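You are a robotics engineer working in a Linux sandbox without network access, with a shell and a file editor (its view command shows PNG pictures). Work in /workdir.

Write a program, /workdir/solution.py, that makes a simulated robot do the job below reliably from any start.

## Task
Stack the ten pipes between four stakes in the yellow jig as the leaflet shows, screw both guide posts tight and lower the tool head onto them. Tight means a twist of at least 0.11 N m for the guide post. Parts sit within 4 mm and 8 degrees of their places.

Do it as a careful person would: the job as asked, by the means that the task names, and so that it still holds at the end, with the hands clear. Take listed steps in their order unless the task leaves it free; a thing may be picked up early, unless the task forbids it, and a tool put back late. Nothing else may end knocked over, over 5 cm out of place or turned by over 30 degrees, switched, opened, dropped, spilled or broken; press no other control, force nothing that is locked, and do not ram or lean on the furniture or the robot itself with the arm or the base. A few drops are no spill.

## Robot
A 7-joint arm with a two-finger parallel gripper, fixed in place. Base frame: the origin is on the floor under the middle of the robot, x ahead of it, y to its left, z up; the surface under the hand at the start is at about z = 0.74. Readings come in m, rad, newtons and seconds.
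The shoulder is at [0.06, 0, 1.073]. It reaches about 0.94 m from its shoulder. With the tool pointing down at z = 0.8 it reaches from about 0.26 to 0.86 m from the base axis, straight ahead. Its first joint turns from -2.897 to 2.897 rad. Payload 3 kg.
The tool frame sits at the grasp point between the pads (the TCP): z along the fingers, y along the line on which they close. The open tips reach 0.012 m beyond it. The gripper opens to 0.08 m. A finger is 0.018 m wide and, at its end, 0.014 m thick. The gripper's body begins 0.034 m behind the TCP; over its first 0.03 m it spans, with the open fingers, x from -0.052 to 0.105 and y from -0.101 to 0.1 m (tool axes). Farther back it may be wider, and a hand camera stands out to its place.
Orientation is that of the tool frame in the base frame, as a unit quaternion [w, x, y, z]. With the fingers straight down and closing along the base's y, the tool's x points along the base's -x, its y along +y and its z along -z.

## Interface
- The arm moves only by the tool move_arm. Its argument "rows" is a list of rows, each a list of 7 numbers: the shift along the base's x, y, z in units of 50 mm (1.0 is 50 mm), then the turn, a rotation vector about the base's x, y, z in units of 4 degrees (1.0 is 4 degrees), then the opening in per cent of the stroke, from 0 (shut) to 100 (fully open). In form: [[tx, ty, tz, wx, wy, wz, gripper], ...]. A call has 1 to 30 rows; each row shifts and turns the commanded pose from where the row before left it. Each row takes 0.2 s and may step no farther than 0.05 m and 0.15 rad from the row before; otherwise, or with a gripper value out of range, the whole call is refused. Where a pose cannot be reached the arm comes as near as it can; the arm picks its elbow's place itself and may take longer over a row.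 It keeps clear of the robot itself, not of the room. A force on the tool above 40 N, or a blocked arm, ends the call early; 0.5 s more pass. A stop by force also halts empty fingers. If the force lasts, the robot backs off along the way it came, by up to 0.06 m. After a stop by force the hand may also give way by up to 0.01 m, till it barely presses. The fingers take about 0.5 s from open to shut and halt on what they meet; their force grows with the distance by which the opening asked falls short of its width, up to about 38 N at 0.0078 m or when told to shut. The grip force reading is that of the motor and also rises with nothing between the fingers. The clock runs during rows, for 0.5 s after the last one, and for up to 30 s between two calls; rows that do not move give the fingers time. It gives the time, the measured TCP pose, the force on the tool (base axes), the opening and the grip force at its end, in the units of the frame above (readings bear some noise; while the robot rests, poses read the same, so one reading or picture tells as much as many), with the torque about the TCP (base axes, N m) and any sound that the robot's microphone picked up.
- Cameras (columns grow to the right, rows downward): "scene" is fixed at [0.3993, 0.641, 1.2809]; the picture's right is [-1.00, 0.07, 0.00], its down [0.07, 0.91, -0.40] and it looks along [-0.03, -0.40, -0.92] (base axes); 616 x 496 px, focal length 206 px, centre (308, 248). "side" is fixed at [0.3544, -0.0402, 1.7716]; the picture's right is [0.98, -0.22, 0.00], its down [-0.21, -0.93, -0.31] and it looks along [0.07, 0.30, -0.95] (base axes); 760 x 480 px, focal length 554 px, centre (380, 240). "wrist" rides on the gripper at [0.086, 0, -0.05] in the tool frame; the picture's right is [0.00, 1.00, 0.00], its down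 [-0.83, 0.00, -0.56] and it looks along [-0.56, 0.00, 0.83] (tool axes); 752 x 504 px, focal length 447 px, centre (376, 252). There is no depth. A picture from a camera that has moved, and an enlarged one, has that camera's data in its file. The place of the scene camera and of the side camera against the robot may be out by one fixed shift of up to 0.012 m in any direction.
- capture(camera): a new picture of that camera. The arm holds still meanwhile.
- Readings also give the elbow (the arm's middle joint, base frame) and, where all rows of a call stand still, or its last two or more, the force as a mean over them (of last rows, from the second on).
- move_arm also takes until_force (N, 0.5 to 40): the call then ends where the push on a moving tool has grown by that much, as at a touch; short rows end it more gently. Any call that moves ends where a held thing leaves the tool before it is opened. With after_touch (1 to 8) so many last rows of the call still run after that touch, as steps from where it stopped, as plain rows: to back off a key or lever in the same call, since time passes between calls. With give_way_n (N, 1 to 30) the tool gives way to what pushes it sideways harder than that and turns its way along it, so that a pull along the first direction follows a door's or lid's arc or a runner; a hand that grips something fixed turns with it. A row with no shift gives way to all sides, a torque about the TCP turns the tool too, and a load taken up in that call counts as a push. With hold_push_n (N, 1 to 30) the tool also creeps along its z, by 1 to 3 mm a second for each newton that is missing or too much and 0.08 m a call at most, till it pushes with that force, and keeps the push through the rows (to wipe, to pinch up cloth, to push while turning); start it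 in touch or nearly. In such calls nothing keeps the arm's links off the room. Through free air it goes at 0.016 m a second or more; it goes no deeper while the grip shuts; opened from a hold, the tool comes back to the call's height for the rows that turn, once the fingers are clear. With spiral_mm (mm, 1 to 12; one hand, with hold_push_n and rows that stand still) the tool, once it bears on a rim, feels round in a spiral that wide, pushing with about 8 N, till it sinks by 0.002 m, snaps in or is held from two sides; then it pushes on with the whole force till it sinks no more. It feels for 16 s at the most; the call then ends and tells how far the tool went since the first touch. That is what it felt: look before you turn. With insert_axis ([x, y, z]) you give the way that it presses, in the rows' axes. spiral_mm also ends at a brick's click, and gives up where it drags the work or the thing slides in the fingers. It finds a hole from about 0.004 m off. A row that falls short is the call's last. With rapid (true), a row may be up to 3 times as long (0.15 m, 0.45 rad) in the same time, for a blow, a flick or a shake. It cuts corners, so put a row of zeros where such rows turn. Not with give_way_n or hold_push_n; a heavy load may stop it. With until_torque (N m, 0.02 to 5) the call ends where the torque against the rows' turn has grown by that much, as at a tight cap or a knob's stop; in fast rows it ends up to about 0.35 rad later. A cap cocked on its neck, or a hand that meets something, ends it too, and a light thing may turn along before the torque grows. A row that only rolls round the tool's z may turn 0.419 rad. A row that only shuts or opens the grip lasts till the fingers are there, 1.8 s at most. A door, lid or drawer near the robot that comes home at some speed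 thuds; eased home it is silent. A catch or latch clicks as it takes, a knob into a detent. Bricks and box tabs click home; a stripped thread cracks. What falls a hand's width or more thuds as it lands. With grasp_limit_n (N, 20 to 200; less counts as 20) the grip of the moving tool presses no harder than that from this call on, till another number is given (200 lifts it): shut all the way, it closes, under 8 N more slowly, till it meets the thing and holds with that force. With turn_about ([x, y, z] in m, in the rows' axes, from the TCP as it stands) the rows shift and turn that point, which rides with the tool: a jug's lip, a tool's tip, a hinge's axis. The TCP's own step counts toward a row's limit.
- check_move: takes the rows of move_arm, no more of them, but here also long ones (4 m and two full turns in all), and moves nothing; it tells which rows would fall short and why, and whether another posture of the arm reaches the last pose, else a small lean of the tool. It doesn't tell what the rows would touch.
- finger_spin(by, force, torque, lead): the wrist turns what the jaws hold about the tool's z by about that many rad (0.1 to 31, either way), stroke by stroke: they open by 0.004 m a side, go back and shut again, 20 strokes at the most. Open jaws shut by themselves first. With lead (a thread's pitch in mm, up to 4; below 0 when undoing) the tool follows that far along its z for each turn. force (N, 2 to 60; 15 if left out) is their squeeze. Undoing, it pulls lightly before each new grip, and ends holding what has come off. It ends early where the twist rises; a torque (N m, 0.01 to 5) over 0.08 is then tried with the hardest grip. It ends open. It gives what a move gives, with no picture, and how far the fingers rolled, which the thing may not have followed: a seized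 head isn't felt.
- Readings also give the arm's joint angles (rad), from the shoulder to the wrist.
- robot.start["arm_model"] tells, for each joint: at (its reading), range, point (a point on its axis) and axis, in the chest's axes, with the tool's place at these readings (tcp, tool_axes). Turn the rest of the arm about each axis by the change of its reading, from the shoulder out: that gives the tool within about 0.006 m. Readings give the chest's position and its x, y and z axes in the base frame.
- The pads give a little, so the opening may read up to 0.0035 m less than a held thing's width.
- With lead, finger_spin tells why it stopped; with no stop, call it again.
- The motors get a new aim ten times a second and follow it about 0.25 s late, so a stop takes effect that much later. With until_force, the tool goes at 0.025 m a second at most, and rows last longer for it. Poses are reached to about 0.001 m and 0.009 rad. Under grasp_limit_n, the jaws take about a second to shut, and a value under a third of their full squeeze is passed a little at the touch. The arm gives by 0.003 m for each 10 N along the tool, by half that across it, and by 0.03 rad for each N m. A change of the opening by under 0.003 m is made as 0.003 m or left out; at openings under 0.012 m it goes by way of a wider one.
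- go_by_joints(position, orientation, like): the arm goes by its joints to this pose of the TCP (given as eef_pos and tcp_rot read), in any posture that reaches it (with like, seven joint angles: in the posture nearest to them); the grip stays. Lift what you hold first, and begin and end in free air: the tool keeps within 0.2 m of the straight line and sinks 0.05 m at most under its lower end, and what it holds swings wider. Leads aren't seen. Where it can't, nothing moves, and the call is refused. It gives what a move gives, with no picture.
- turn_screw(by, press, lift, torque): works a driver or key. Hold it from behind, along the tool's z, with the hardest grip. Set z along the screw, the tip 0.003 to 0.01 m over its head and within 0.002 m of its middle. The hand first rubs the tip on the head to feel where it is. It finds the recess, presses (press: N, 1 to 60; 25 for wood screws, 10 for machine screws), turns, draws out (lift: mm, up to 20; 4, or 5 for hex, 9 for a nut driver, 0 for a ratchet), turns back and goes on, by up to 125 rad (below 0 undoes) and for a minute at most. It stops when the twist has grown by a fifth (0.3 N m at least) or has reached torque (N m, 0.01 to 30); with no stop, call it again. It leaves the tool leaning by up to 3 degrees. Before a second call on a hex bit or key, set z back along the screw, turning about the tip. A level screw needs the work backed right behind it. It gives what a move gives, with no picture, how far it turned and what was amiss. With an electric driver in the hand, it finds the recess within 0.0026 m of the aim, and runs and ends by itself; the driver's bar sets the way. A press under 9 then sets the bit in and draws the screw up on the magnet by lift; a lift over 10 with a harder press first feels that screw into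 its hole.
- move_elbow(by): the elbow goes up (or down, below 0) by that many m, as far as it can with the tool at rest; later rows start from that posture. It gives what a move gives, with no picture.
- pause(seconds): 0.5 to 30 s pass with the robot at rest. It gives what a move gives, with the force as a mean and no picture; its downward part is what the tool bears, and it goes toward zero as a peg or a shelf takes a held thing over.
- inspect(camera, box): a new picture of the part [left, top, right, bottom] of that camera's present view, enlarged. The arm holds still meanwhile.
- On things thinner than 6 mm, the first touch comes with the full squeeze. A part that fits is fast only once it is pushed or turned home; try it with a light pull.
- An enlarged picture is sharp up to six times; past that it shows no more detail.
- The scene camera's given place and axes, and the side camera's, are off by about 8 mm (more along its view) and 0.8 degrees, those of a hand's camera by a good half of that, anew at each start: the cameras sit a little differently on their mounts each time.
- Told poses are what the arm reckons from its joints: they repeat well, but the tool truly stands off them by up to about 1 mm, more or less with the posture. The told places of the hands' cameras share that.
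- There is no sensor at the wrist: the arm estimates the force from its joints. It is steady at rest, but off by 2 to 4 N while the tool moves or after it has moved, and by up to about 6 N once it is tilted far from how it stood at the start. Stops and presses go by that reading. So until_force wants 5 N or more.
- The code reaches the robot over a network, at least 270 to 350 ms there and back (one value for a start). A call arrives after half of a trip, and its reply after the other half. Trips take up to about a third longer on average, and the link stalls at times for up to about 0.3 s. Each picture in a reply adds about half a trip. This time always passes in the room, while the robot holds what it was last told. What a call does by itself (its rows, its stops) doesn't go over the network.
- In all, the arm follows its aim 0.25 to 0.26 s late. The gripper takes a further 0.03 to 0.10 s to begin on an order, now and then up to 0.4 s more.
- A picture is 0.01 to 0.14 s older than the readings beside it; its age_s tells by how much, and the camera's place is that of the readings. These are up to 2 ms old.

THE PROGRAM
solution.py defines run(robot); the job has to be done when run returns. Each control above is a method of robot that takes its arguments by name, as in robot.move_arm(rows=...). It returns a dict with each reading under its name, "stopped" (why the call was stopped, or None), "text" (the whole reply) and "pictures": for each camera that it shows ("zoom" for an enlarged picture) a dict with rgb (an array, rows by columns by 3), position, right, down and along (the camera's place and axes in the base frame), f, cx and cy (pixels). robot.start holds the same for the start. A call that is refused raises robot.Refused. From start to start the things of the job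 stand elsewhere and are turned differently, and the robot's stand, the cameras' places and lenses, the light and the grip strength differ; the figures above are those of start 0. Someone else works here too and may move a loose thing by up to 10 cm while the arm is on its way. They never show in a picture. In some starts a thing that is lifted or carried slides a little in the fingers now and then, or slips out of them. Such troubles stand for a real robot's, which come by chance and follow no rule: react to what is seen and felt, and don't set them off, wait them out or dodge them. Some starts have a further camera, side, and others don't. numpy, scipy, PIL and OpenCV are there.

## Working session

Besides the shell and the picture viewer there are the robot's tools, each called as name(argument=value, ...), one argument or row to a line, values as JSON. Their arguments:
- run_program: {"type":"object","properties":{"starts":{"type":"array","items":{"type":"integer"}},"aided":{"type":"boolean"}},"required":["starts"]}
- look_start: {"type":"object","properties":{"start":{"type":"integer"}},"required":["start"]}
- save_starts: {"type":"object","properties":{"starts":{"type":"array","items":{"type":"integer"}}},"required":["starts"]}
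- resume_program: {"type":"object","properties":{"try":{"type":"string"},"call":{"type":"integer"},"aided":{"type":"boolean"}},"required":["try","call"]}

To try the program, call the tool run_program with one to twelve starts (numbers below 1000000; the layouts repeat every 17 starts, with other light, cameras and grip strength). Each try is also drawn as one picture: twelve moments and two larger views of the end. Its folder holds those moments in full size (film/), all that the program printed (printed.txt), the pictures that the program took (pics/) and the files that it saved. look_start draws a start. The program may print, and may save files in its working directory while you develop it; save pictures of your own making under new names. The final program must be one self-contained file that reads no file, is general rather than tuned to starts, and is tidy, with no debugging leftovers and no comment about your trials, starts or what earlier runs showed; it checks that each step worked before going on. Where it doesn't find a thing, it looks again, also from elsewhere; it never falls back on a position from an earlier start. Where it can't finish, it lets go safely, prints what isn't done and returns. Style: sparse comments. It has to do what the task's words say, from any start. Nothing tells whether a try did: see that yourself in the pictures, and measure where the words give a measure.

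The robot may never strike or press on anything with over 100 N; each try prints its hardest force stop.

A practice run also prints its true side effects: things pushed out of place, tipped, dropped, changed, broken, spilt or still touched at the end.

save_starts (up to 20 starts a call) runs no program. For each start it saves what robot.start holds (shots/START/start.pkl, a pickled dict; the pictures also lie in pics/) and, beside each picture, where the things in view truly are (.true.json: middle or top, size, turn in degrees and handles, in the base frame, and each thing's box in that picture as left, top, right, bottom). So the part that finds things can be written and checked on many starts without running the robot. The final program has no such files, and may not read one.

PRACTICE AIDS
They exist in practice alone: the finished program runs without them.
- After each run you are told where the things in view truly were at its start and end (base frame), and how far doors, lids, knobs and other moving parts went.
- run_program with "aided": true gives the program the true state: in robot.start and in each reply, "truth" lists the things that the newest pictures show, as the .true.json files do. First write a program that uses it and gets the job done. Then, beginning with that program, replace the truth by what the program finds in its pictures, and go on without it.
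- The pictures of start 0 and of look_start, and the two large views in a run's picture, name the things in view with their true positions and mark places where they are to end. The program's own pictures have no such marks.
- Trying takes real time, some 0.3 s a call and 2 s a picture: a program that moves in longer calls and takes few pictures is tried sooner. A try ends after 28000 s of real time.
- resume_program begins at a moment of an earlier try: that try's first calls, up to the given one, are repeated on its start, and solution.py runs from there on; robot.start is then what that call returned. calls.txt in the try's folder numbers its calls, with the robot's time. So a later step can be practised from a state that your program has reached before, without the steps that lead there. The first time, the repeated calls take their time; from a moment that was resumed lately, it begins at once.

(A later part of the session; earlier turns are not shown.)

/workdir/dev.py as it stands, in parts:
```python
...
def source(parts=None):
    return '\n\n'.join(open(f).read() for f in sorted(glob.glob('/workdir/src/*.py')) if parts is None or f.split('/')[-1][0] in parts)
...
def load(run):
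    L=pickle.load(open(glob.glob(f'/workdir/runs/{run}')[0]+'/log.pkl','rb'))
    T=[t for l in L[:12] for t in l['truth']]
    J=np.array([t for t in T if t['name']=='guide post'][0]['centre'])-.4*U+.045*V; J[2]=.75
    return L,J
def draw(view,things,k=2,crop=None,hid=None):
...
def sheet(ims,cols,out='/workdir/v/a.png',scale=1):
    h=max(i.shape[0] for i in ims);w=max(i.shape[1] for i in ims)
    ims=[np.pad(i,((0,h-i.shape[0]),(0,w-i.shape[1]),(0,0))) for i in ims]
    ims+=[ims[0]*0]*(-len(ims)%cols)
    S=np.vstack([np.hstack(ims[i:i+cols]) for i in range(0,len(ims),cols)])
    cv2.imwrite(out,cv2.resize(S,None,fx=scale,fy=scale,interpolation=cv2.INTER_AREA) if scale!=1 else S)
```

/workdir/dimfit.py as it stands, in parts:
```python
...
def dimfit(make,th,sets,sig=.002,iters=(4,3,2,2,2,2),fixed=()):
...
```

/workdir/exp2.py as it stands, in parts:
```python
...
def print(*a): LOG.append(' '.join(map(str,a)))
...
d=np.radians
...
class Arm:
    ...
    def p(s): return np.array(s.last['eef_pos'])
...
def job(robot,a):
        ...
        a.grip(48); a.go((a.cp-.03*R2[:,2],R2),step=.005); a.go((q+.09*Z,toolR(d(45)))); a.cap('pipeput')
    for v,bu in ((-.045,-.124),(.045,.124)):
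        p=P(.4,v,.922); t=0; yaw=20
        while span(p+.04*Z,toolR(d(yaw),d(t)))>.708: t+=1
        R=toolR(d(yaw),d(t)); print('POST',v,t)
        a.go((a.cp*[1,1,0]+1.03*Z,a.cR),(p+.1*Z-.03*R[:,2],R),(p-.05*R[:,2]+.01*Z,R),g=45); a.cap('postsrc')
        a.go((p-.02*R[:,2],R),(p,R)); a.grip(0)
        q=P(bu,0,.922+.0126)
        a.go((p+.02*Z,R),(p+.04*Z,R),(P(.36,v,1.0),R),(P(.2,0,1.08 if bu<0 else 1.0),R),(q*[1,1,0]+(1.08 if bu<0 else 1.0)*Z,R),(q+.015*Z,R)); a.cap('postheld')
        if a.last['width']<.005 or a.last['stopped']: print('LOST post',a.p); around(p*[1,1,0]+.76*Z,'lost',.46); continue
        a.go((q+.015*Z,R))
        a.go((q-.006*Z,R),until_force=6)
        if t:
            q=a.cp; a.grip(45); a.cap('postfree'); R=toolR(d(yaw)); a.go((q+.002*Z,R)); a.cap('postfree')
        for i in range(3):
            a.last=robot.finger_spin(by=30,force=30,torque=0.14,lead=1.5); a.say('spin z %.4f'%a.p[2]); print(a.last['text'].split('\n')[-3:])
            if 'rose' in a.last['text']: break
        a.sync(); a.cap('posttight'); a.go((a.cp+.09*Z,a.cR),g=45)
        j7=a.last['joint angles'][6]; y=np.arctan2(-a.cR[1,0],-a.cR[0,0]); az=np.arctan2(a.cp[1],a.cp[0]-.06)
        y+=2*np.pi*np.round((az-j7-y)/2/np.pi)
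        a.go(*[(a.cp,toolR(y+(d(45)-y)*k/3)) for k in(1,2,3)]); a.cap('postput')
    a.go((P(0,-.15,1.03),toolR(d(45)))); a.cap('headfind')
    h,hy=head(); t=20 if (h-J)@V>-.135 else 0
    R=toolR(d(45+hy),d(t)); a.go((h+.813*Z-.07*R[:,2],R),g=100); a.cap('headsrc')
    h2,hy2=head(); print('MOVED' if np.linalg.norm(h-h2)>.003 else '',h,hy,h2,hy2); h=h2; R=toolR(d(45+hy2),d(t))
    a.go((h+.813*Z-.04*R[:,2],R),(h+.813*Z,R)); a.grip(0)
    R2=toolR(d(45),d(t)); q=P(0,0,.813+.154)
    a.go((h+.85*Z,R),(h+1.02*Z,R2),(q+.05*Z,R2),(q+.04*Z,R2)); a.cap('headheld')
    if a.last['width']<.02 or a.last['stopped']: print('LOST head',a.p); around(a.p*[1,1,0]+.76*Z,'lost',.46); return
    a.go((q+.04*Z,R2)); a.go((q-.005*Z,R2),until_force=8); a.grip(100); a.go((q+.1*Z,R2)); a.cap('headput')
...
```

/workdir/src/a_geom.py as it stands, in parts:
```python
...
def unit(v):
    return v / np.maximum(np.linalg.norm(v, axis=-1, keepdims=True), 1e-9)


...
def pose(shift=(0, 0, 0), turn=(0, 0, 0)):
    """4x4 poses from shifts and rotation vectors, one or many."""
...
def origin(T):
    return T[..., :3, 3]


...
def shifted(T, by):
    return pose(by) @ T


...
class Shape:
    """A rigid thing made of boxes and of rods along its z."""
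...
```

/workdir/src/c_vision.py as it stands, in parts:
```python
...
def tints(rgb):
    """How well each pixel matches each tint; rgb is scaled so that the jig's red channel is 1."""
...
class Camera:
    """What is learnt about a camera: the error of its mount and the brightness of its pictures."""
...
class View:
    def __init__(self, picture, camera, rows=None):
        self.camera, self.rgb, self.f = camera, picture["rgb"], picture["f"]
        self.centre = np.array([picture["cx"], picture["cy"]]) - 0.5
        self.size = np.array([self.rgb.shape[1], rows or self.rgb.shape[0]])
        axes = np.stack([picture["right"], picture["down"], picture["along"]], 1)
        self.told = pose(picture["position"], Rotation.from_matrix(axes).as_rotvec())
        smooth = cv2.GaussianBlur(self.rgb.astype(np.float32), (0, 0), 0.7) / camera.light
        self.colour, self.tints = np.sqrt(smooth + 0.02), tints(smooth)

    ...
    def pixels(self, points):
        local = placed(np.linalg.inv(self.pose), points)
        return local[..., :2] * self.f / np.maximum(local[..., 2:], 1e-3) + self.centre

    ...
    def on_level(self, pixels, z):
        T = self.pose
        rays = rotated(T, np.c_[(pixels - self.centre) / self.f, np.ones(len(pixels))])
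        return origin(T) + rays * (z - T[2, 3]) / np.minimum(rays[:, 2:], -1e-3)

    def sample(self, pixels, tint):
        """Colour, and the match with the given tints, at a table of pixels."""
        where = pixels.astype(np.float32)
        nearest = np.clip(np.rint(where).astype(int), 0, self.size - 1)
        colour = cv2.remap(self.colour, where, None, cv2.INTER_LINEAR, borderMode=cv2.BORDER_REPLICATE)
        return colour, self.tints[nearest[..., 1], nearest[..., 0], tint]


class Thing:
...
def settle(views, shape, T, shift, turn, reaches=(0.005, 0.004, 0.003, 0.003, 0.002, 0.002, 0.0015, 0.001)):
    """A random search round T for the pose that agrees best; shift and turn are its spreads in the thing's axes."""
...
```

View /workdir/v/a.png

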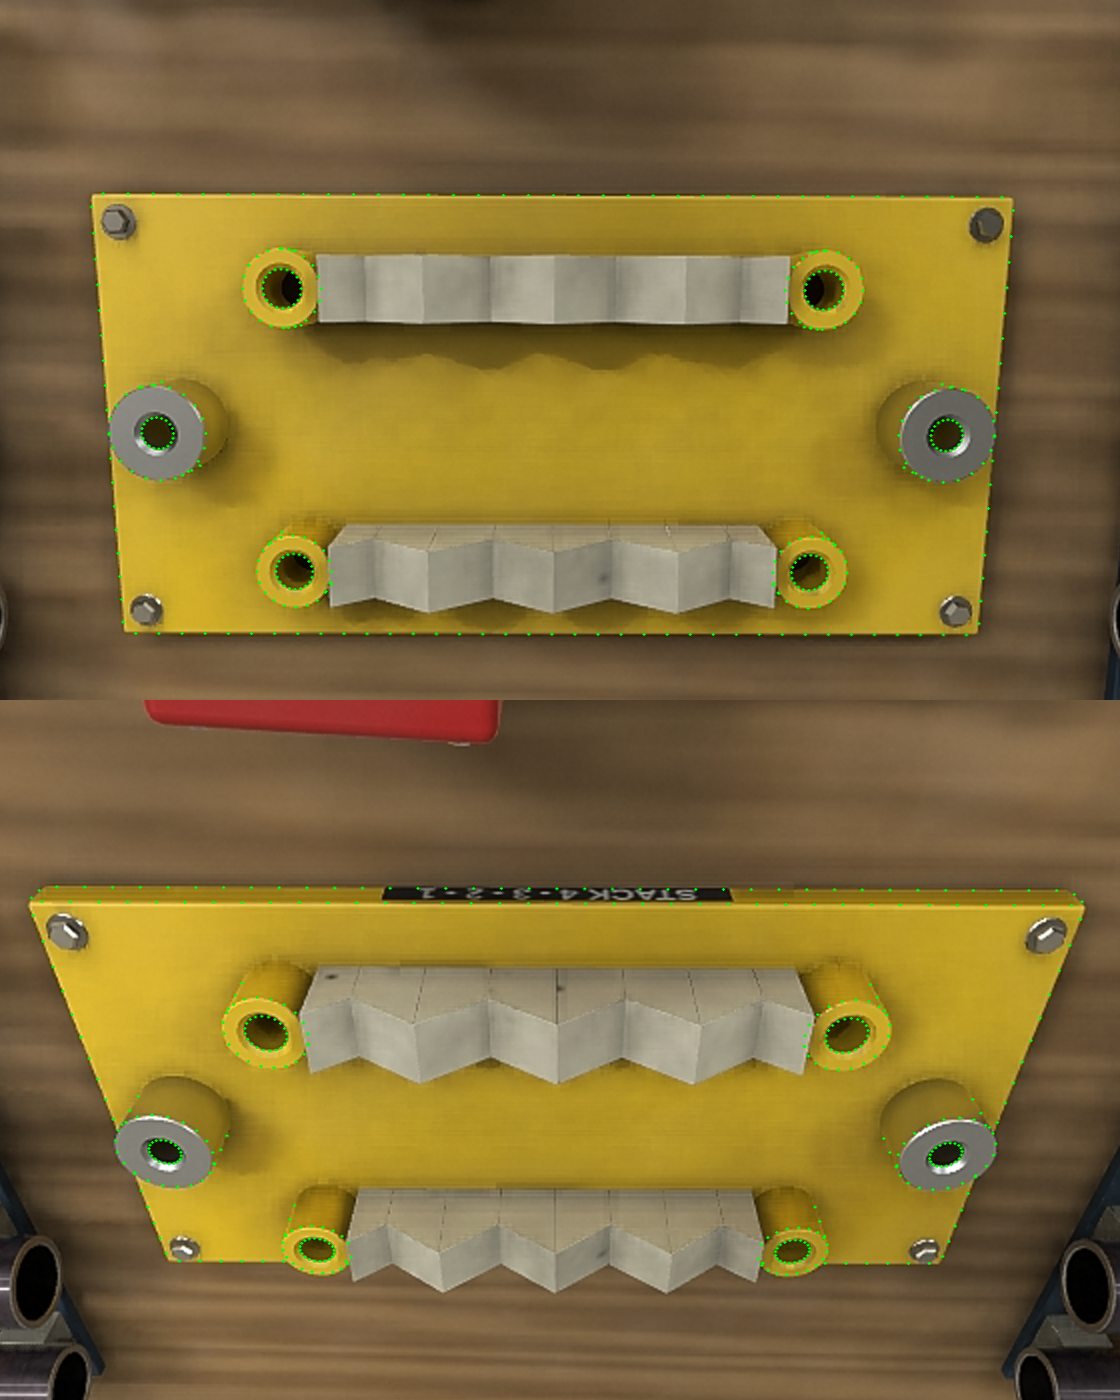

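```bash
cd /workdir && cat > t_dims.py <<'E'
from dimfit import *
cal=pickle.load(open('cal.pkl','rb'))
runs=[r for r in cal if r.startswith('008')][:8]
D={}
for r in runs:
    L,J=load(r); cam=Camera(); cam.mount=cal[r][0]; cam.light=185
    D[r]=(L,J,cam)
def vs(r,f): 
    L,J,cam=D[r]; return [View(l['pic'],cam,385) for i,l in enumerate(L) if f(i,l)]
def tr(r,name): return [t for l in D[r][0][:12] for t in l['truth'] if name in t['name']]
free=[.005]*3+[.05]*3
up=np.array([0,0,.0014])
def report(sets,T0):
    E=np.array([origin(s[1].pose)-origin(T) for s,T in zip(sets,T0)])*1000; print('  err',E.mean(0),E.std(0))
ims=[]
# head
def head(a,b,c,bw,bt,bz,rd,ri,r0,r1,ru,pa,pb,p0,p1,fa,fb,f0):
    return Shape([box((0,0,0),(a,b,c),RED),box((0,0,bz),(2*ru-rd+.002,bw,bt)),box((0,0,(p0+p1)/2),(pa,pb,p1-p0)),box((0,0,(f0+p0)/2),(fa,fb,p0-f0),BLACK)]+[rod(r0,r1,rd,at=(s*ru,0),bore=ri) for s in(1,-1)],.00513)
th=dict(a=.06,b=.045,c=.044,bw=.018,bt=.008,bz=-.026,rd=.024,ri=.012,r0=-.03,r1=-.016,ru=.124,pa=.06,pb=.05,p0=-.036,p1=-.031,fa=.042,fb=.042,f0=-.065)
sets=[];T0=[]
for r in runs:
    t=tr(r,'head')[0]; T=pose(np.array(t['centre'])+[0,0,.022]+up,[0,0,t['yaw']*DEG]); T0.append(T)
    sets.append((vs(r,lambda i,l:l['tag'] in('jig','over','headfind','headsrc')),Thing(None,T),free,False,[]))
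r='008_start202'; v=[View(l['pic'],D[r][2],385) for l in D[r][0] if l['tag']=='lost'][3:]
T=pose([.321-.0155,.266-.0155,.764],[0,0,-41*DEG])@pose(turn=[np.pi/2,0,0]); S=head(**th); T=settle(v,S,T,.004,.08); sets.append((v,Thing(None,T),free,False,[]))
for r in runs[2:5]:
    T=pose(D[r][1]+[0,0,.9395+.022-.75]+up,[0,0,-45*DEG]); sets.append((vs(r,lambda i,l:l['tag'] in('end','headput')),Thing(None,T),free,False,[]))
dimfit(head,th,sets,iters=(8,6,4,3,2,2,2)); report(sets,T0); print(sets[8][1].pose)
ims=[draw(sets[1][0][-1],[sets[1][1]],1.25,hid=hidden,crop=(0,80,752,400)),draw(sets[8][0][1],[sets[8][1]],2.6,hid=hidden,crop=(195,60,555,210)),draw(sets[9][0][-1],[sets[9][1]],1.9,hid=hidden,crop=(130,240,620,450))]
# post
def post(td,b,s0,sd,k,kd,s1,pd,p1):
    return Shape([rod(b,s0,td),rod(s0,s1,sd),rod(-k,k,kd,BLACK),rod(s1,p1,pd)],.00513)
sets=[];T0=[]
for r in runs:
    for v in(-.045,.045):
        T=pose(D[r][1]+.4*U+v*V+[0,0,.131]+up); T0.append(T)
        sets.append((vs(r,lambda i,l:l['tag']=='survey' and i<9),Thing(None,T),free,False,[]))
    L=D[r][0]
    for l in L:
        if l['tag']=='postheld' and l['width']>.01:
            q=l['rot']; T=pose(l['pos'])@pose([0,0,-.041]); sets.append(([View(l['pic'],D[r][2],500)],Thing(None,T),[.002]*3+[.02]*3,False,[]))
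dimfit(post,dict(td=.01,b=-.127,s0=-.117,sd=.016,k=.015,kd=.024,s1=.041,pd=.01,p1=.069),sets); report([s for s in sets if len(s[0])>1],T0)
ims+=[draw(sets[0][0][0],[sets[0][1],sets[1][1]],2,hid=hidden,crop=(150,150,620,390))]
# stake
def stake(d,h,c): return Shape([rod(-h+c,h-c,d,BLUE)]+[rod(-h,h,d-2*c,BLUE)],.00513)
sets=[];T0=[]
for r in runs:
    for v in(-.0825,-.0275,.0275,.0825):
        T=pose(D[r][1]-.4*U+v*V+[0,0,.0335]+up); T0.append(T)
        sets.append((vs(r,lambda i,l:l['tag']=='survey' and 9<=i<13),Thing(None,T),free,False,[Thing(Shape([rod(0,.024,.024)]),pose(origin(T)*[1,1,0]+.74*Z+up))]))
dimfit(stake,dict(d=.012,h=.0375,c=.001),sets,fixed=('h',)); report(sets,T0)
def pipe(d,h,i): return Shape([rod(-h,h,d,STEEL,bore=i)],.00513)
sets=[];T0=[]
for r in runs:
    for t in tr(r,'pipe')[:10]:
        T=pose(np.array(t['centre'])+up+.0005*Z,V*np.pi/2); T0.append(T)
        sets.append((vs(r,lambda i,l:l['tag'] in('survey','jig') and i<13),Thing(None,T),free,False,[]))
dimfit(pipe,dict(d=.0337,h=.07,i=.027),sets,iters=(3,2,2)); report(sets,T0)
sheet(ims,2)
E
python3 t_dims.py
```

```text
bash:  2368 Killed                     python3 t_dims.py
```

View /workdir/v/a.png

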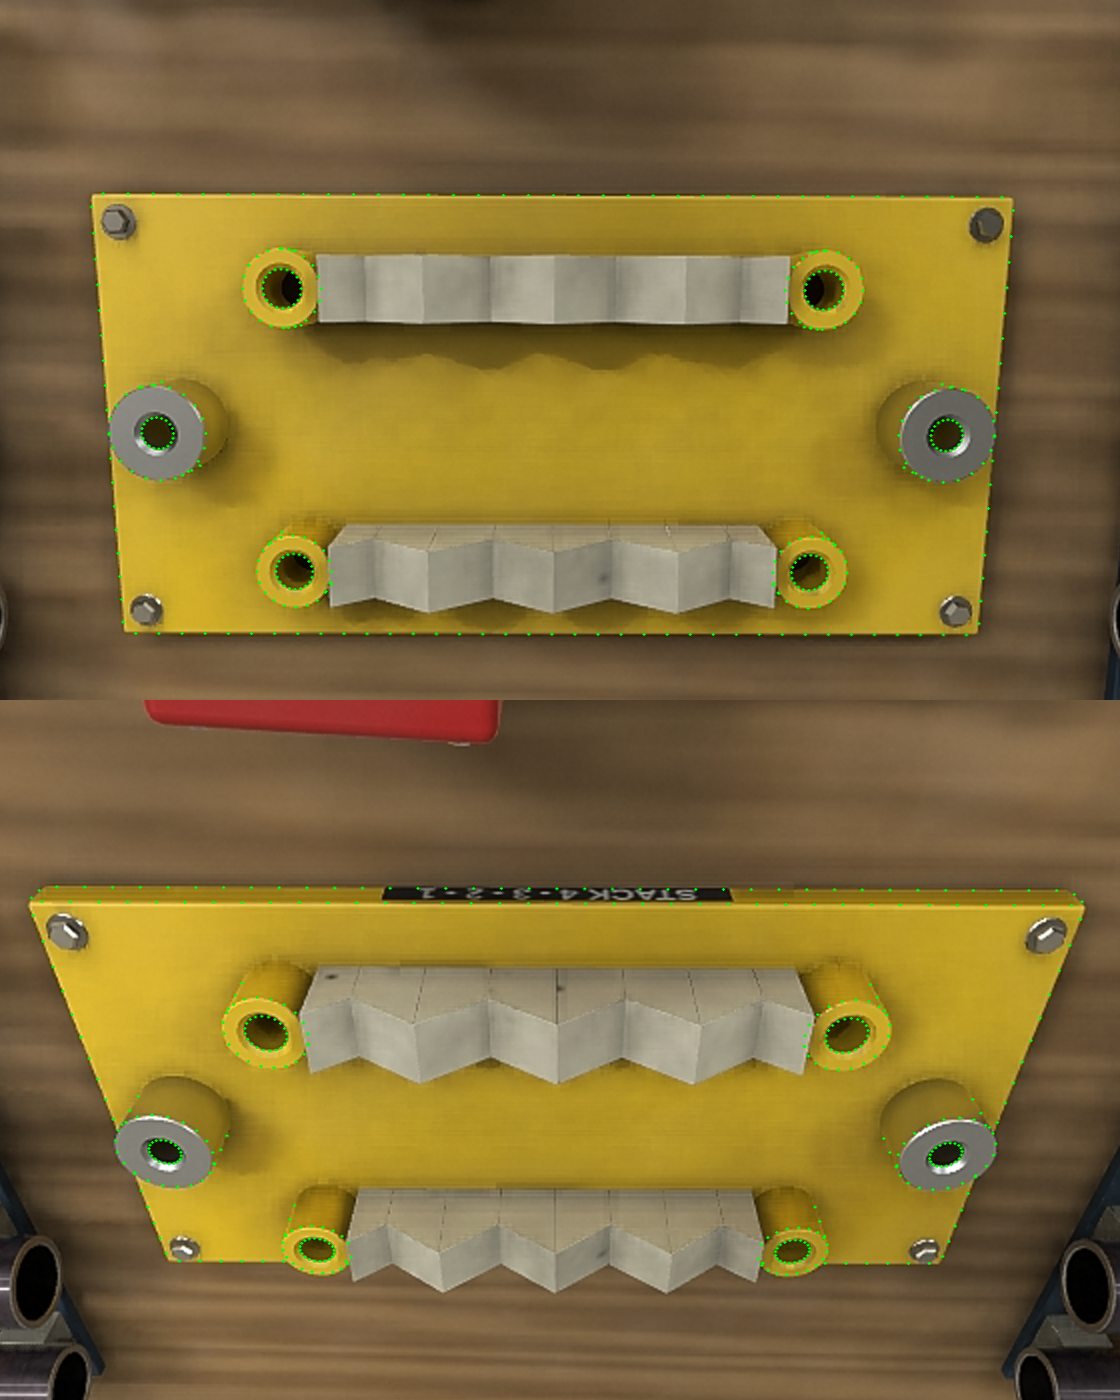

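```bash
cd /workdir && python3 - <<'E'
s=open('src/c_vision.py').read()
s=s.replace("self.colour, self.tints = np.sqrt(smooth + 0.02), tints(smooth)","self.colour, self.tints = np.sqrt(smooth + 0.02), (255 * tints(smooth)).astype(np.uint8)")
s=s.replace("self.tints[nearest[..., 1], nearest[..., 0], tint]","self.tints[nearest[..., 1], nearest[..., 0], tint] / 255")
open('src/c_vision.py','w').write(s)
s=open('t_dims.py').read()
s=s.replace("[:8]\n","[:6]\n").replace("""    L,J,cam=D[r]; return [View(l['pic'],cam,385) for i,l in enumerate(L) if f(i,l)]""","""    L,J,cam=D[r]
    for i,l in enumerate(L):
        if f(i,l) and 'v' not in l: l['v']=View(l['pic'],cam,385)
    return [l['v'] for i,l in enumerate(L) if f(i,l)]""")
open('t_dims.py','w').write(s)
E
time python3 t_dims.py
```

```text
q 0.843 0.8 {'a': 58.72, 'b': 44.3, 'c': 42.22, 'bw': 17.78, 'bt': 7.29, 'bz': -26.07, 'rd': 23.86, 'ri': 11.29, 'r0': -29.4, 'r1': -16.43, 'ru': 123.95, 'pa': 56.12, 'pb': 49.97, 'p0': -34.87, 'p1': -30.8, 'fa': 39.86, 'fb': 40.99, 'f0': -65.02}
  err [-0.0967  0.2195 -1.0905] [1.0972 0.3597 0.3134]
[[ 0.7059  0.7083  0.0071  0.4784]
 [-0.7083  0.7058  0.0076  0.3215]
 [ 0.0004 -0.0104  0.9999  0.9615]
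 [ 0.      0.      0.      1.    ]]
q 0.787 0.506 {'td': 12.2, 'b': -121.91, 's0': -116.67, 'sd': 15.81, 'k': 14.02, 'kd': 23.43, 's1': 38.97, 'pd': 10.07, 'p1': 66.89}
  err [ 0.0358 -0.5714  0.9377] [0.9674 0.5818 0.7796]
q 0.907 0.863 {'d': 11.75, 'h': 37.5, 'c': 0.0}
  err [ 0.462   0.0134 -3.2849] [0.7813 0.7809 0.3219]
q 0.777 0.637 {'d': 33.35, 'h': 69.55, 'i': 25.87}
  err [ 0.2318  0.0177 -1.2325] [0.8972 0.8871 0.6521]
real	0m15.656s
user	0m18.777s
sys	0m1.291s
```

View /workdir/v/a.png

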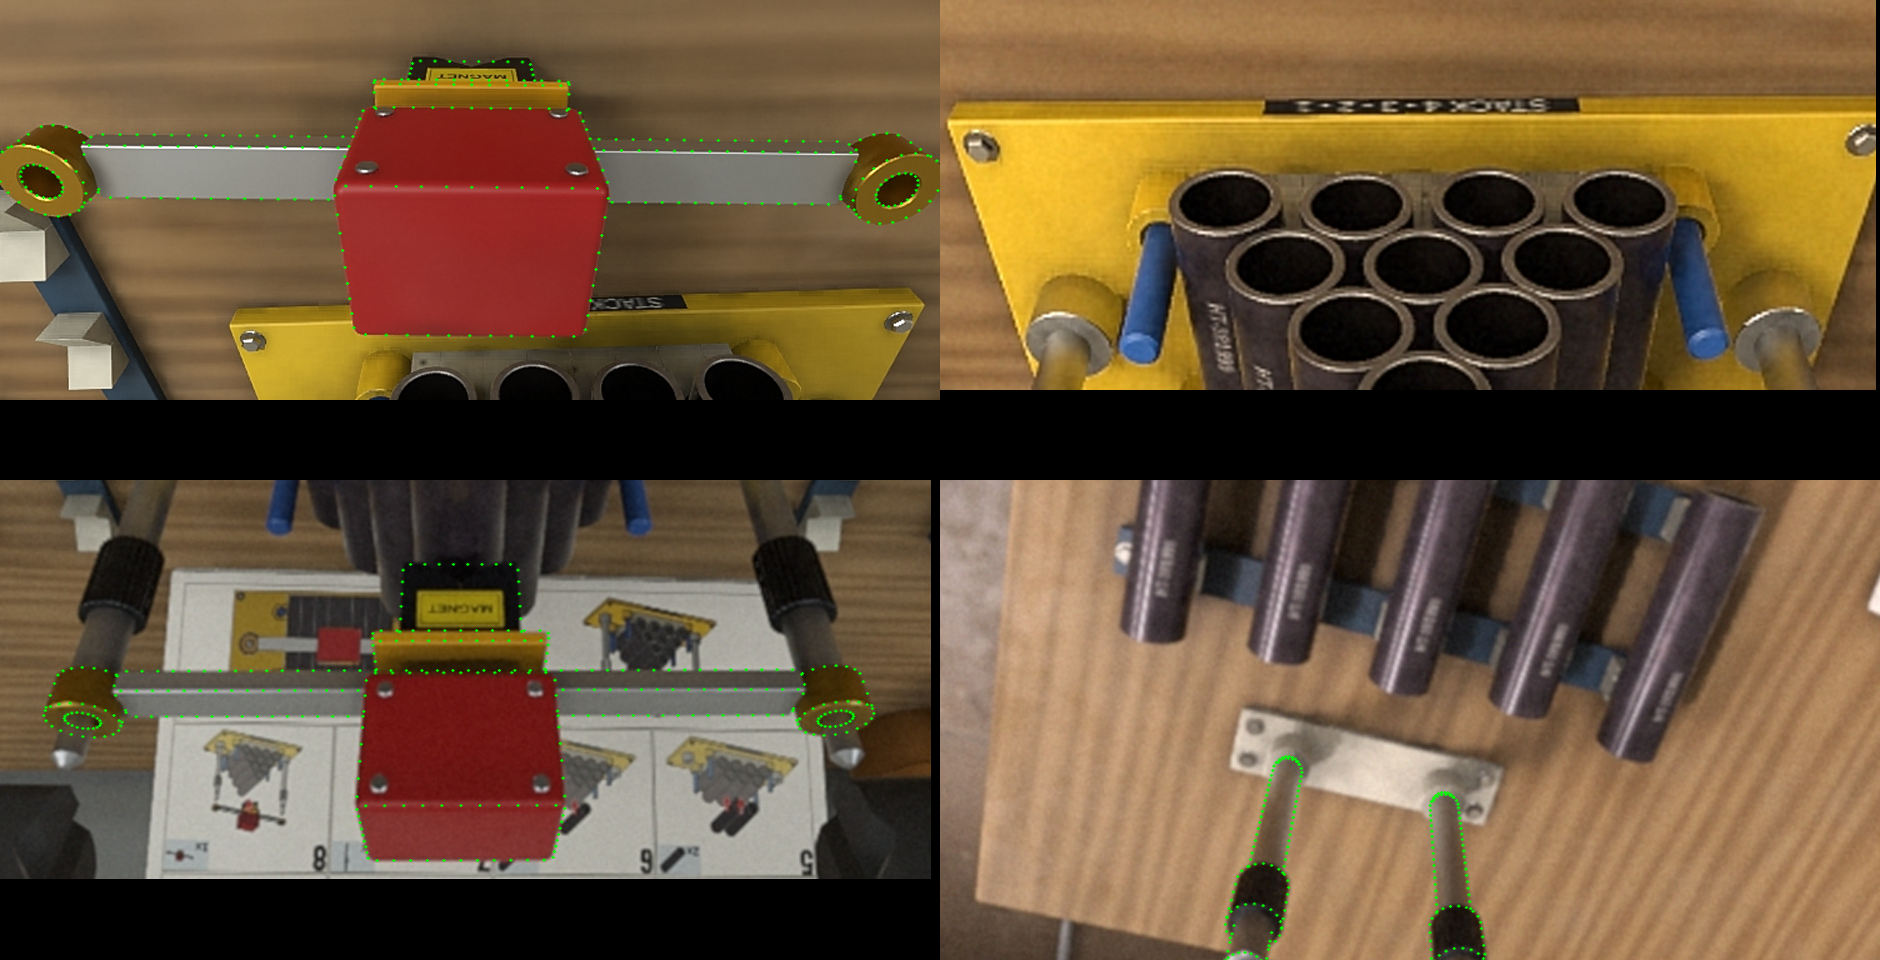

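```bash
cd /workdir && cat > t1.py <<'E'
from dev import *
L,J=load('008_start204'); L2,_=load('008_start209')
g=lambda L,t,k=0:[l for l in L if l['tag']==t][k]['pic']['rgb'][...,::-1]
z=lambda im,b,k: cv2.resize(np.ascontiguousarray(im[b[1]:b[3],b[0]:b[2]]),None,fx=k,fy=k,interpolation=cv2.INTER_CUBIC)
sheet([z(g(L,'stakesrc'),(276,130,476,430),2),z(g(L,'stakeheld'),(276,180,476,480),2),z(g(L,'postheld'),(326,90,426,240),4),z(g(L,'postheld'),(276,200,476,500),2),z(g(L,'postsrc'),(276,130,476,430),2),z(g(L2,'lost',0),(360,0,480,180),3.33),z(g(L2,'lost',1),(480,200,680,400),2),z(g(L,'pipeheld',5),(226,50,526,500),1.33)],4)
E
python3 t1.py
```

```text
(no output)
```

View /workdir/v/a.png

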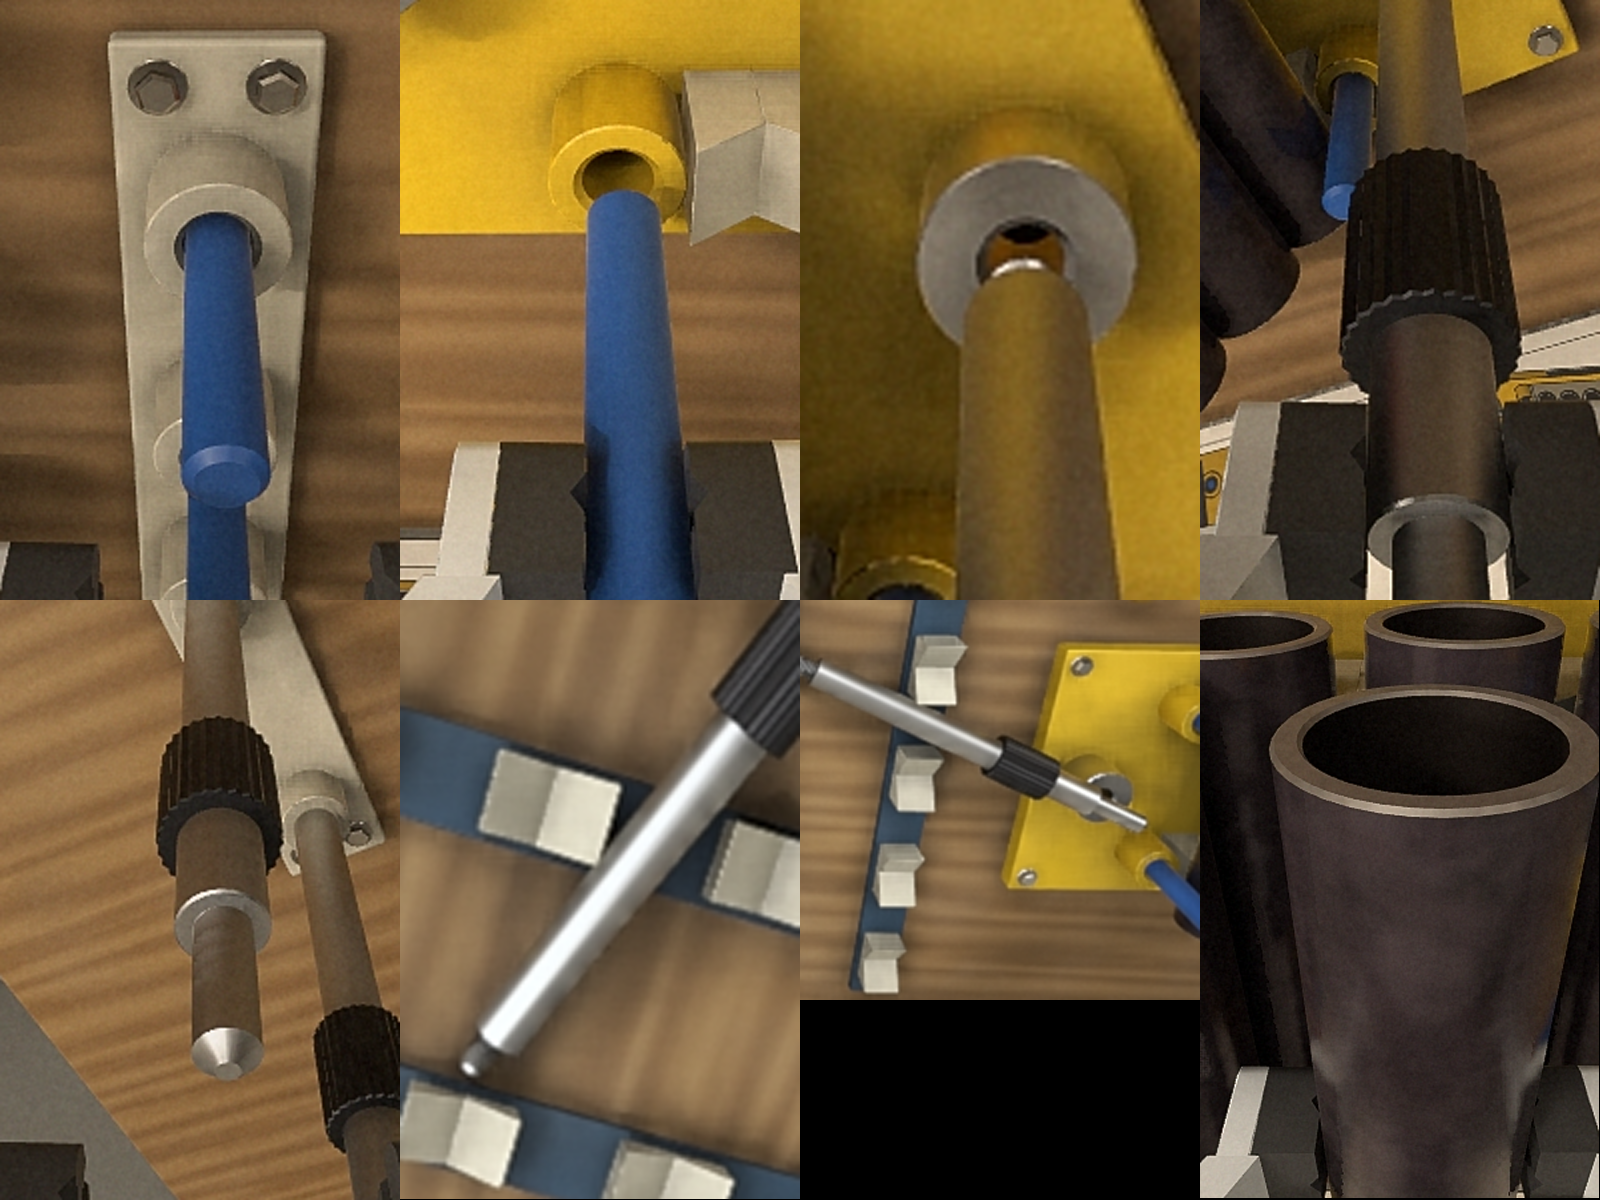

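```bash
cd /workdir && cat > t2.py <<'E'
from dimfit import *
cal=pickle.load(open('cal.pkl','rb'))
def get(r,tags):
    L,J=load(r); cam=Camera(); cam.mount=cal[r][0]; cam.light=185
    return [View(l['pic'],cam,385) for l in L if l['tag'] in tags],J
B=lambda J: pose(J*[1,1,0]+.74*Z,[0,0,-45*DEG])
def rack(u0,u1,rw,rl,rt,a,b,h):
    return Shape([box((u,0,rt/2),(rw,rl,rt)) for u in(u0,u1)]+[box((u,k*.064,h/2),(a,b,h)) for u in(u0,u1) for k in range(-2,3)],.00513)
sets=[]
for r in('008_start201','008_start207','008_start209','008_start206'):
    v,J=get(r,('lost','headfind')); sets.append((v,Thing(None,shifted(B(J),.0007*Z)),[.001,.001,.0003,0,0,.003],False,[]))
dimfit(rack,dict(u0=.22,u1=.305,rw=.024,rl=.31,rt=.005,a=.02,b=.03,h=.024),sets,iters=(10,8,6,4,3,2,2),sig=.01)
ims=[draw(sets[1][0][1],[sets[1][1]],2.2,hid=hidden,crop=(300,10,700,360)),draw(sets[1][0][2],[sets[1][1]],2.2,hid=hidden,crop=(260,170,660,420))]
def holder(w,l,t,sd,h,bi): return Shape([box((.4,0,t/2),(w,l,t))]+[rod(0,h,sd,at=(.4,s*.045),bore=bi) for s in(1,-1)],.00513)
for s in sets: s[1].pose=s[1].pose.copy()
dimfit(holder,dict(w=.04,l=.15,t=.006,sd=.022,h=.024,bi=.011),sets,iters=(10,8,6,4,3,2,2),sig=.01)
def holder2(w,l,t,sd,h,bi): return Shape([box((-.4,0,t/2),(w,l,t))]+[rod(0,h,sd,at=(-.4,s*.055),bore=bi) for s in(1.5,.5,-.5,-1.5)],.00513)
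sets=[]
for r in('008_start201','008_start202','008_start209'):
    v,J=get(r,('survey',)); sets.append((v[3:],Thing(None,shifted(B(J),.0007*Z)),[.001,.001,.0003,0,0,.003],False,[]))
dimfit(holder2,dict(w=.04,l=.225,t=.006,sd=.024,h=.024,bi=.012),sets,iters=(10,8,6,4,3,2,2),sig=.01)
sheet(ims,2)
E
python3 t2.py; python3 - <<'E'
import pickle,cv2,numpy as np,sys
sys.path.insert(0,'/workdir')
from dev import *
ims=[]
for i in (0,2,5,7,9,12,13,16):
    s=pickle.load(open(f'/workdir/shots/{i}/start.pkl','rb')); ims.append(s['pictures']['side']['rgb'][...,::-1])
sheet(ims,4,'/workdir/v/b.png',.62)
E
```

```text
q 0.654 0.59 {'u0': 217.48, 'u1': 307.32, 'rw': 25.49, 'rl': 315.63, 'rt': 4.91, 'a': 20.45, 'b': 34.0, 'h': 24.0}
q 0.647 0.607 {'w': 40.09, 'l': 154.02, 't': 3.27, 'sd': 13.34, 'h': 22.18, 'bi': 10.93}
q 0.748 0.739 {'w': 40.33, 'l': 229.48, 't': 2.95, 'sd': 15.67, 'h': 25.16, 'bi': 15.69}
```

View /workdir/v/a.png

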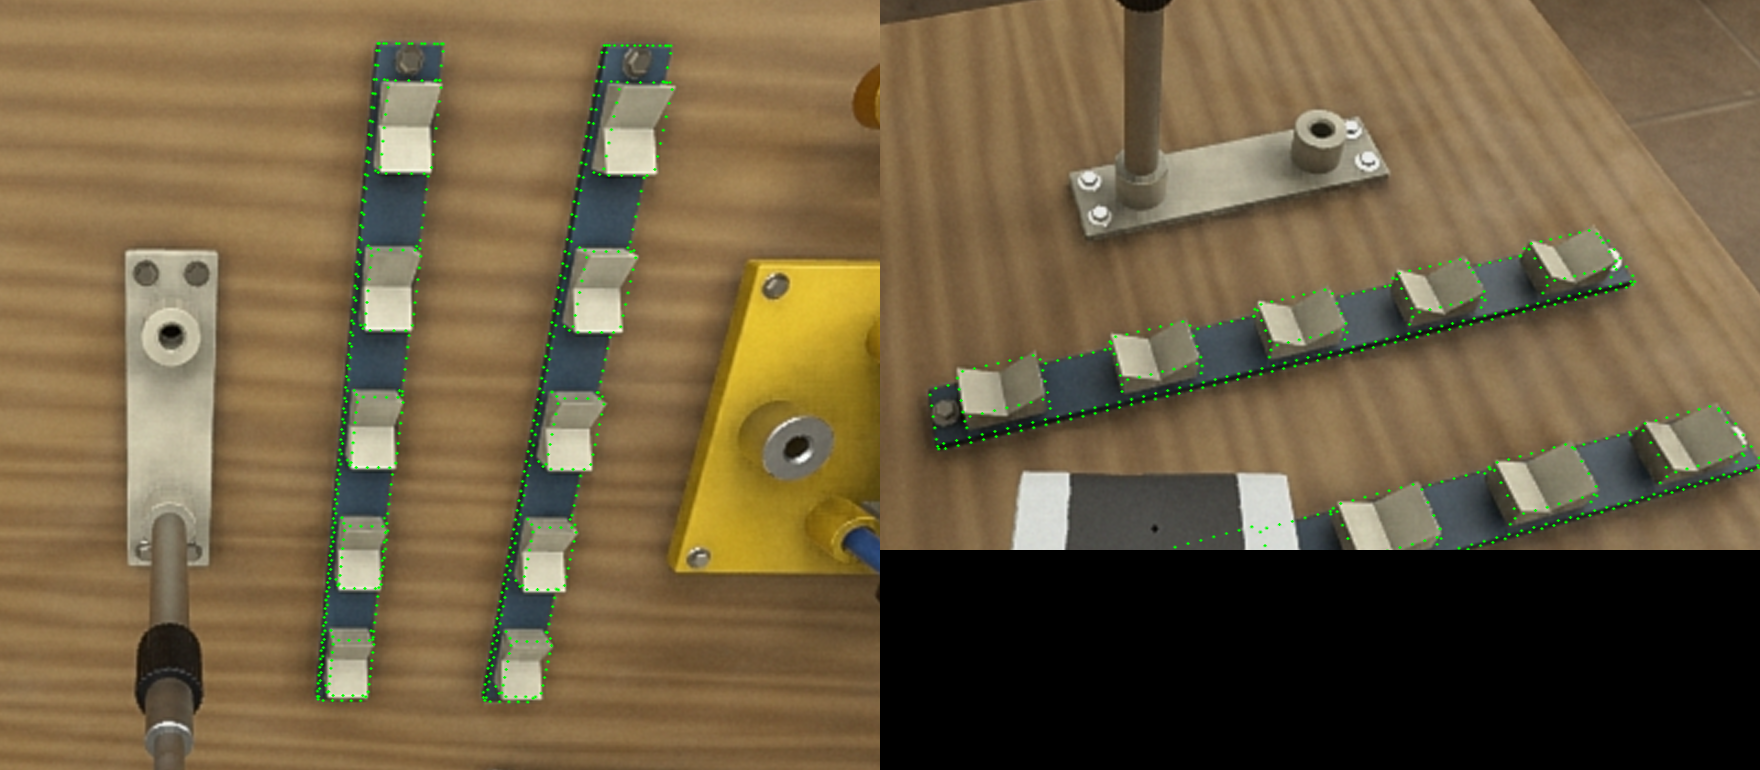

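View /workdir/v/b.png

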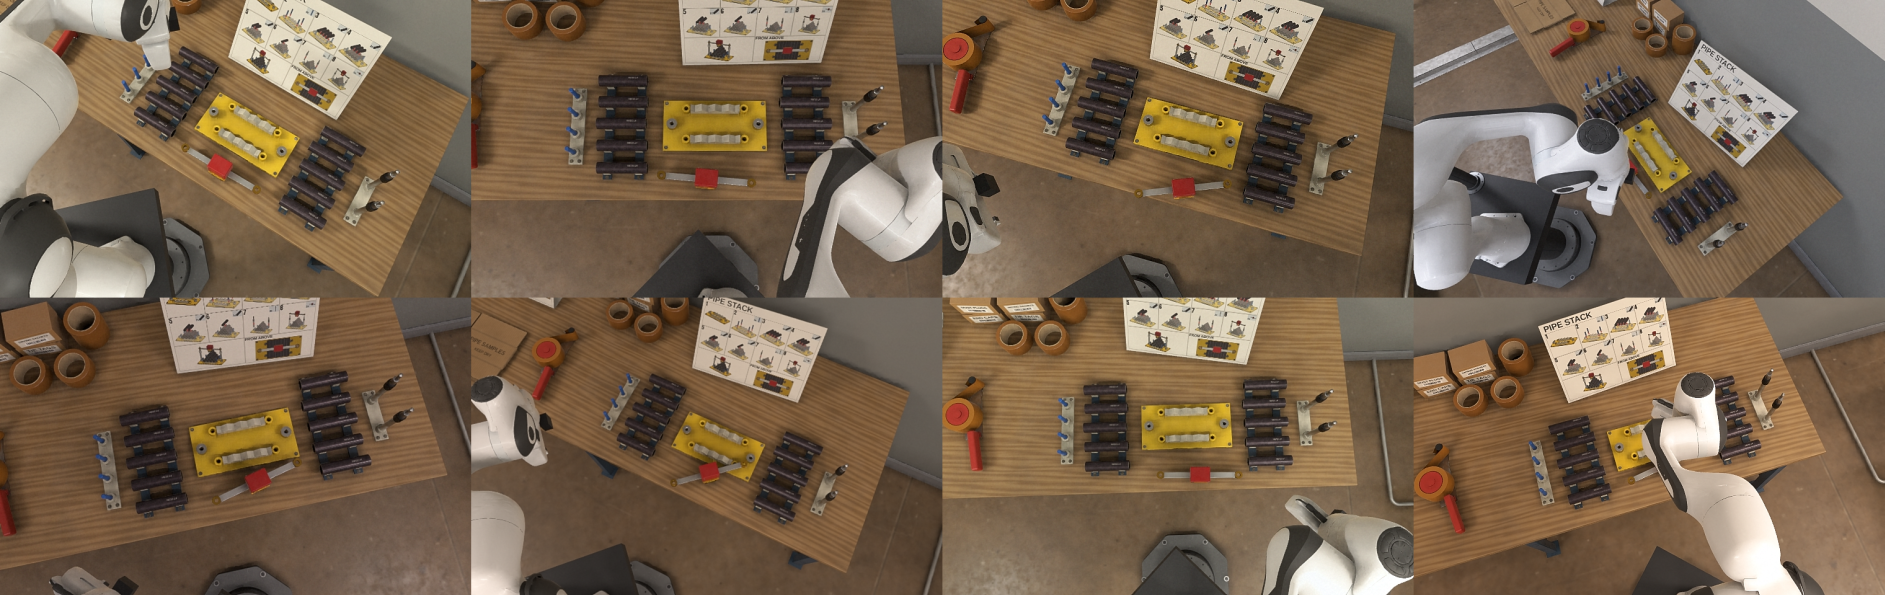

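```bash
cd /workdir && cat > t3.py <<'E'
from dev import *
import json
exec(source('ac'))
for i in range(17):
    s=pickle.load(open(f'/workdir/shots/{i}/start.pkl','rb'))
    T=[t for f in glob.glob(f'shots/{i}/pics/*.true.json') for t in (lambda j: j if isinstance(j,list) else j['things'])(json.load(open(f)))]
    st=[t for t in T if t['name']=='guide post']
    if not st: continue
    J=np.array(st[0]['centre'])-.4*U+.045*V
    for cam in s['pictures']:
        if cam=='wrist': continue
        v=View(s['pictures'][cam],Camera()); im=cv2.GaussianBlur(v.rgb,(0,0),1).astype(float)
        m=((im.min(2)>.72*im.max(2))&(im.max(2)>.8*np.percentile(im.max(2),95))).astype(np.uint8)
        m=cv2.morphologyEx(m,cv2.MORPH_CLOSE,np.ones((5,5)))
        c0=v.pixels(J*[1,1,0]+.27*V+.05*U+.85*Z)
        for c in cv2.findContours(m,cv2.RETR_EXTERNAL,cv2.CHAIN_APPROX_SIMPLE)[0]:
            h=cv2.convexHull(c)
            if cv2.pointPolygonTest(h,tuple(map(float,c0)),False)<0: continue
            q=cv2.approxPolyDP(h,8,True)[:,0].astype(float)
            if len(q)!=4 or (q<3).any() or (q>v.size-4).any(): continue
            g=v.on_level(q,.74); o=np.argsort((g-J)@V); a,b=g[o[0]],g[o[1]]; e=unit(b-a); tops=[]
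            for k in o[2:]:
                eye=origin(v.pose); d=g[k]-eye; near=min((a,b),key=lambda p:abs((g[k]-p)@e)); t=(near-eye)@e/(d@e); tops.append(eye+t*d)
            f=lambda p:np.round([(p-J)@U,(p-J)@V,p[2]],3)
            print(i,cam,f(a),f(b),[f(t) for t in tops])
E
python3 t3.py
```

```text
1 scene [0.202 0.219 0.74 ] [-0.226  0.234  0.74 ] [array([0.207, 0.364, 1.007]), array([-0.221,  0.38 ,  1.007])]
2 scene [-0.098  0.205  0.74 ] [0.329 0.223 0.74 ] [array([-0.104,  0.356,  0.997]), array([0.322, 0.371, 0.997])]
3 scene [0.215 0.258 0.74 ] [-0.185  0.329  0.74 ] [array([0.003, 1.384, 0.579]), array([-0.159,  0.473,  0.99 ])]
6 side [0.244 0.174 0.74 ] [-0.163  0.242  0.74 ] [array([0.267, 0.315, 1.006]), array([-0.139,  0.387,  1.001])]
7 scene [-0.151  0.197  0.74 ] [0.291 0.272 0.74 ] [array([0.174, 0.963, 0.665]), array([0.265, 0.431, 1.005])]
7 side [-0.177  0.191  0.74 ] [0.238 0.264 0.74 ] [array([-0.203,  0.34 ,  0.996]), array([0.199, 0.491, 0.908])]
8 scene [0.157 0.262 0.74 ] [-0.261  0.274  0.74 ] [array([0.16 , 0.405, 1.004]), array([-0.257,  0.424,  0.998])]
8 side [0.15  0.263 0.74 ] [-0.268  0.273  0.74 ] [array([0.153, 0.407, 1.003]), array([-0.264,  0.45 ,  0.969])]
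10 side [-0.074  0.27   0.74 ] [0.344 0.308 0.74 ] [array([-0.089,  0.431,  0.98 ]), array([0.331, 0.457, 0.999])]
12 scene [-0.26   0.306  0.74 ] [0.165 0.332 0.74 ] [array([-0.268,  0.45 ,  1.001]), array([0.154, 0.514, 0.988])]
13 scene [0.218 0.216 0.74 ] [-0.183  0.283  0.74 ] [array([0.242, 0.355, 0.996]), array([-0.159,  0.426,  0.993])]
15 scene [0.284 0.202 0.74 ] [-0.15  0.26  0.74] [array([0.304, 0.356, 1.005]), array([-0.117,  0.506,  0.867])]
16 scene [-0.261  0.235  0.74 ] [0.165 0.267 0.74 ] [array([-0.275,  0.41 ,  0.963]), array([0.153, 0.416, 1.009])]
```

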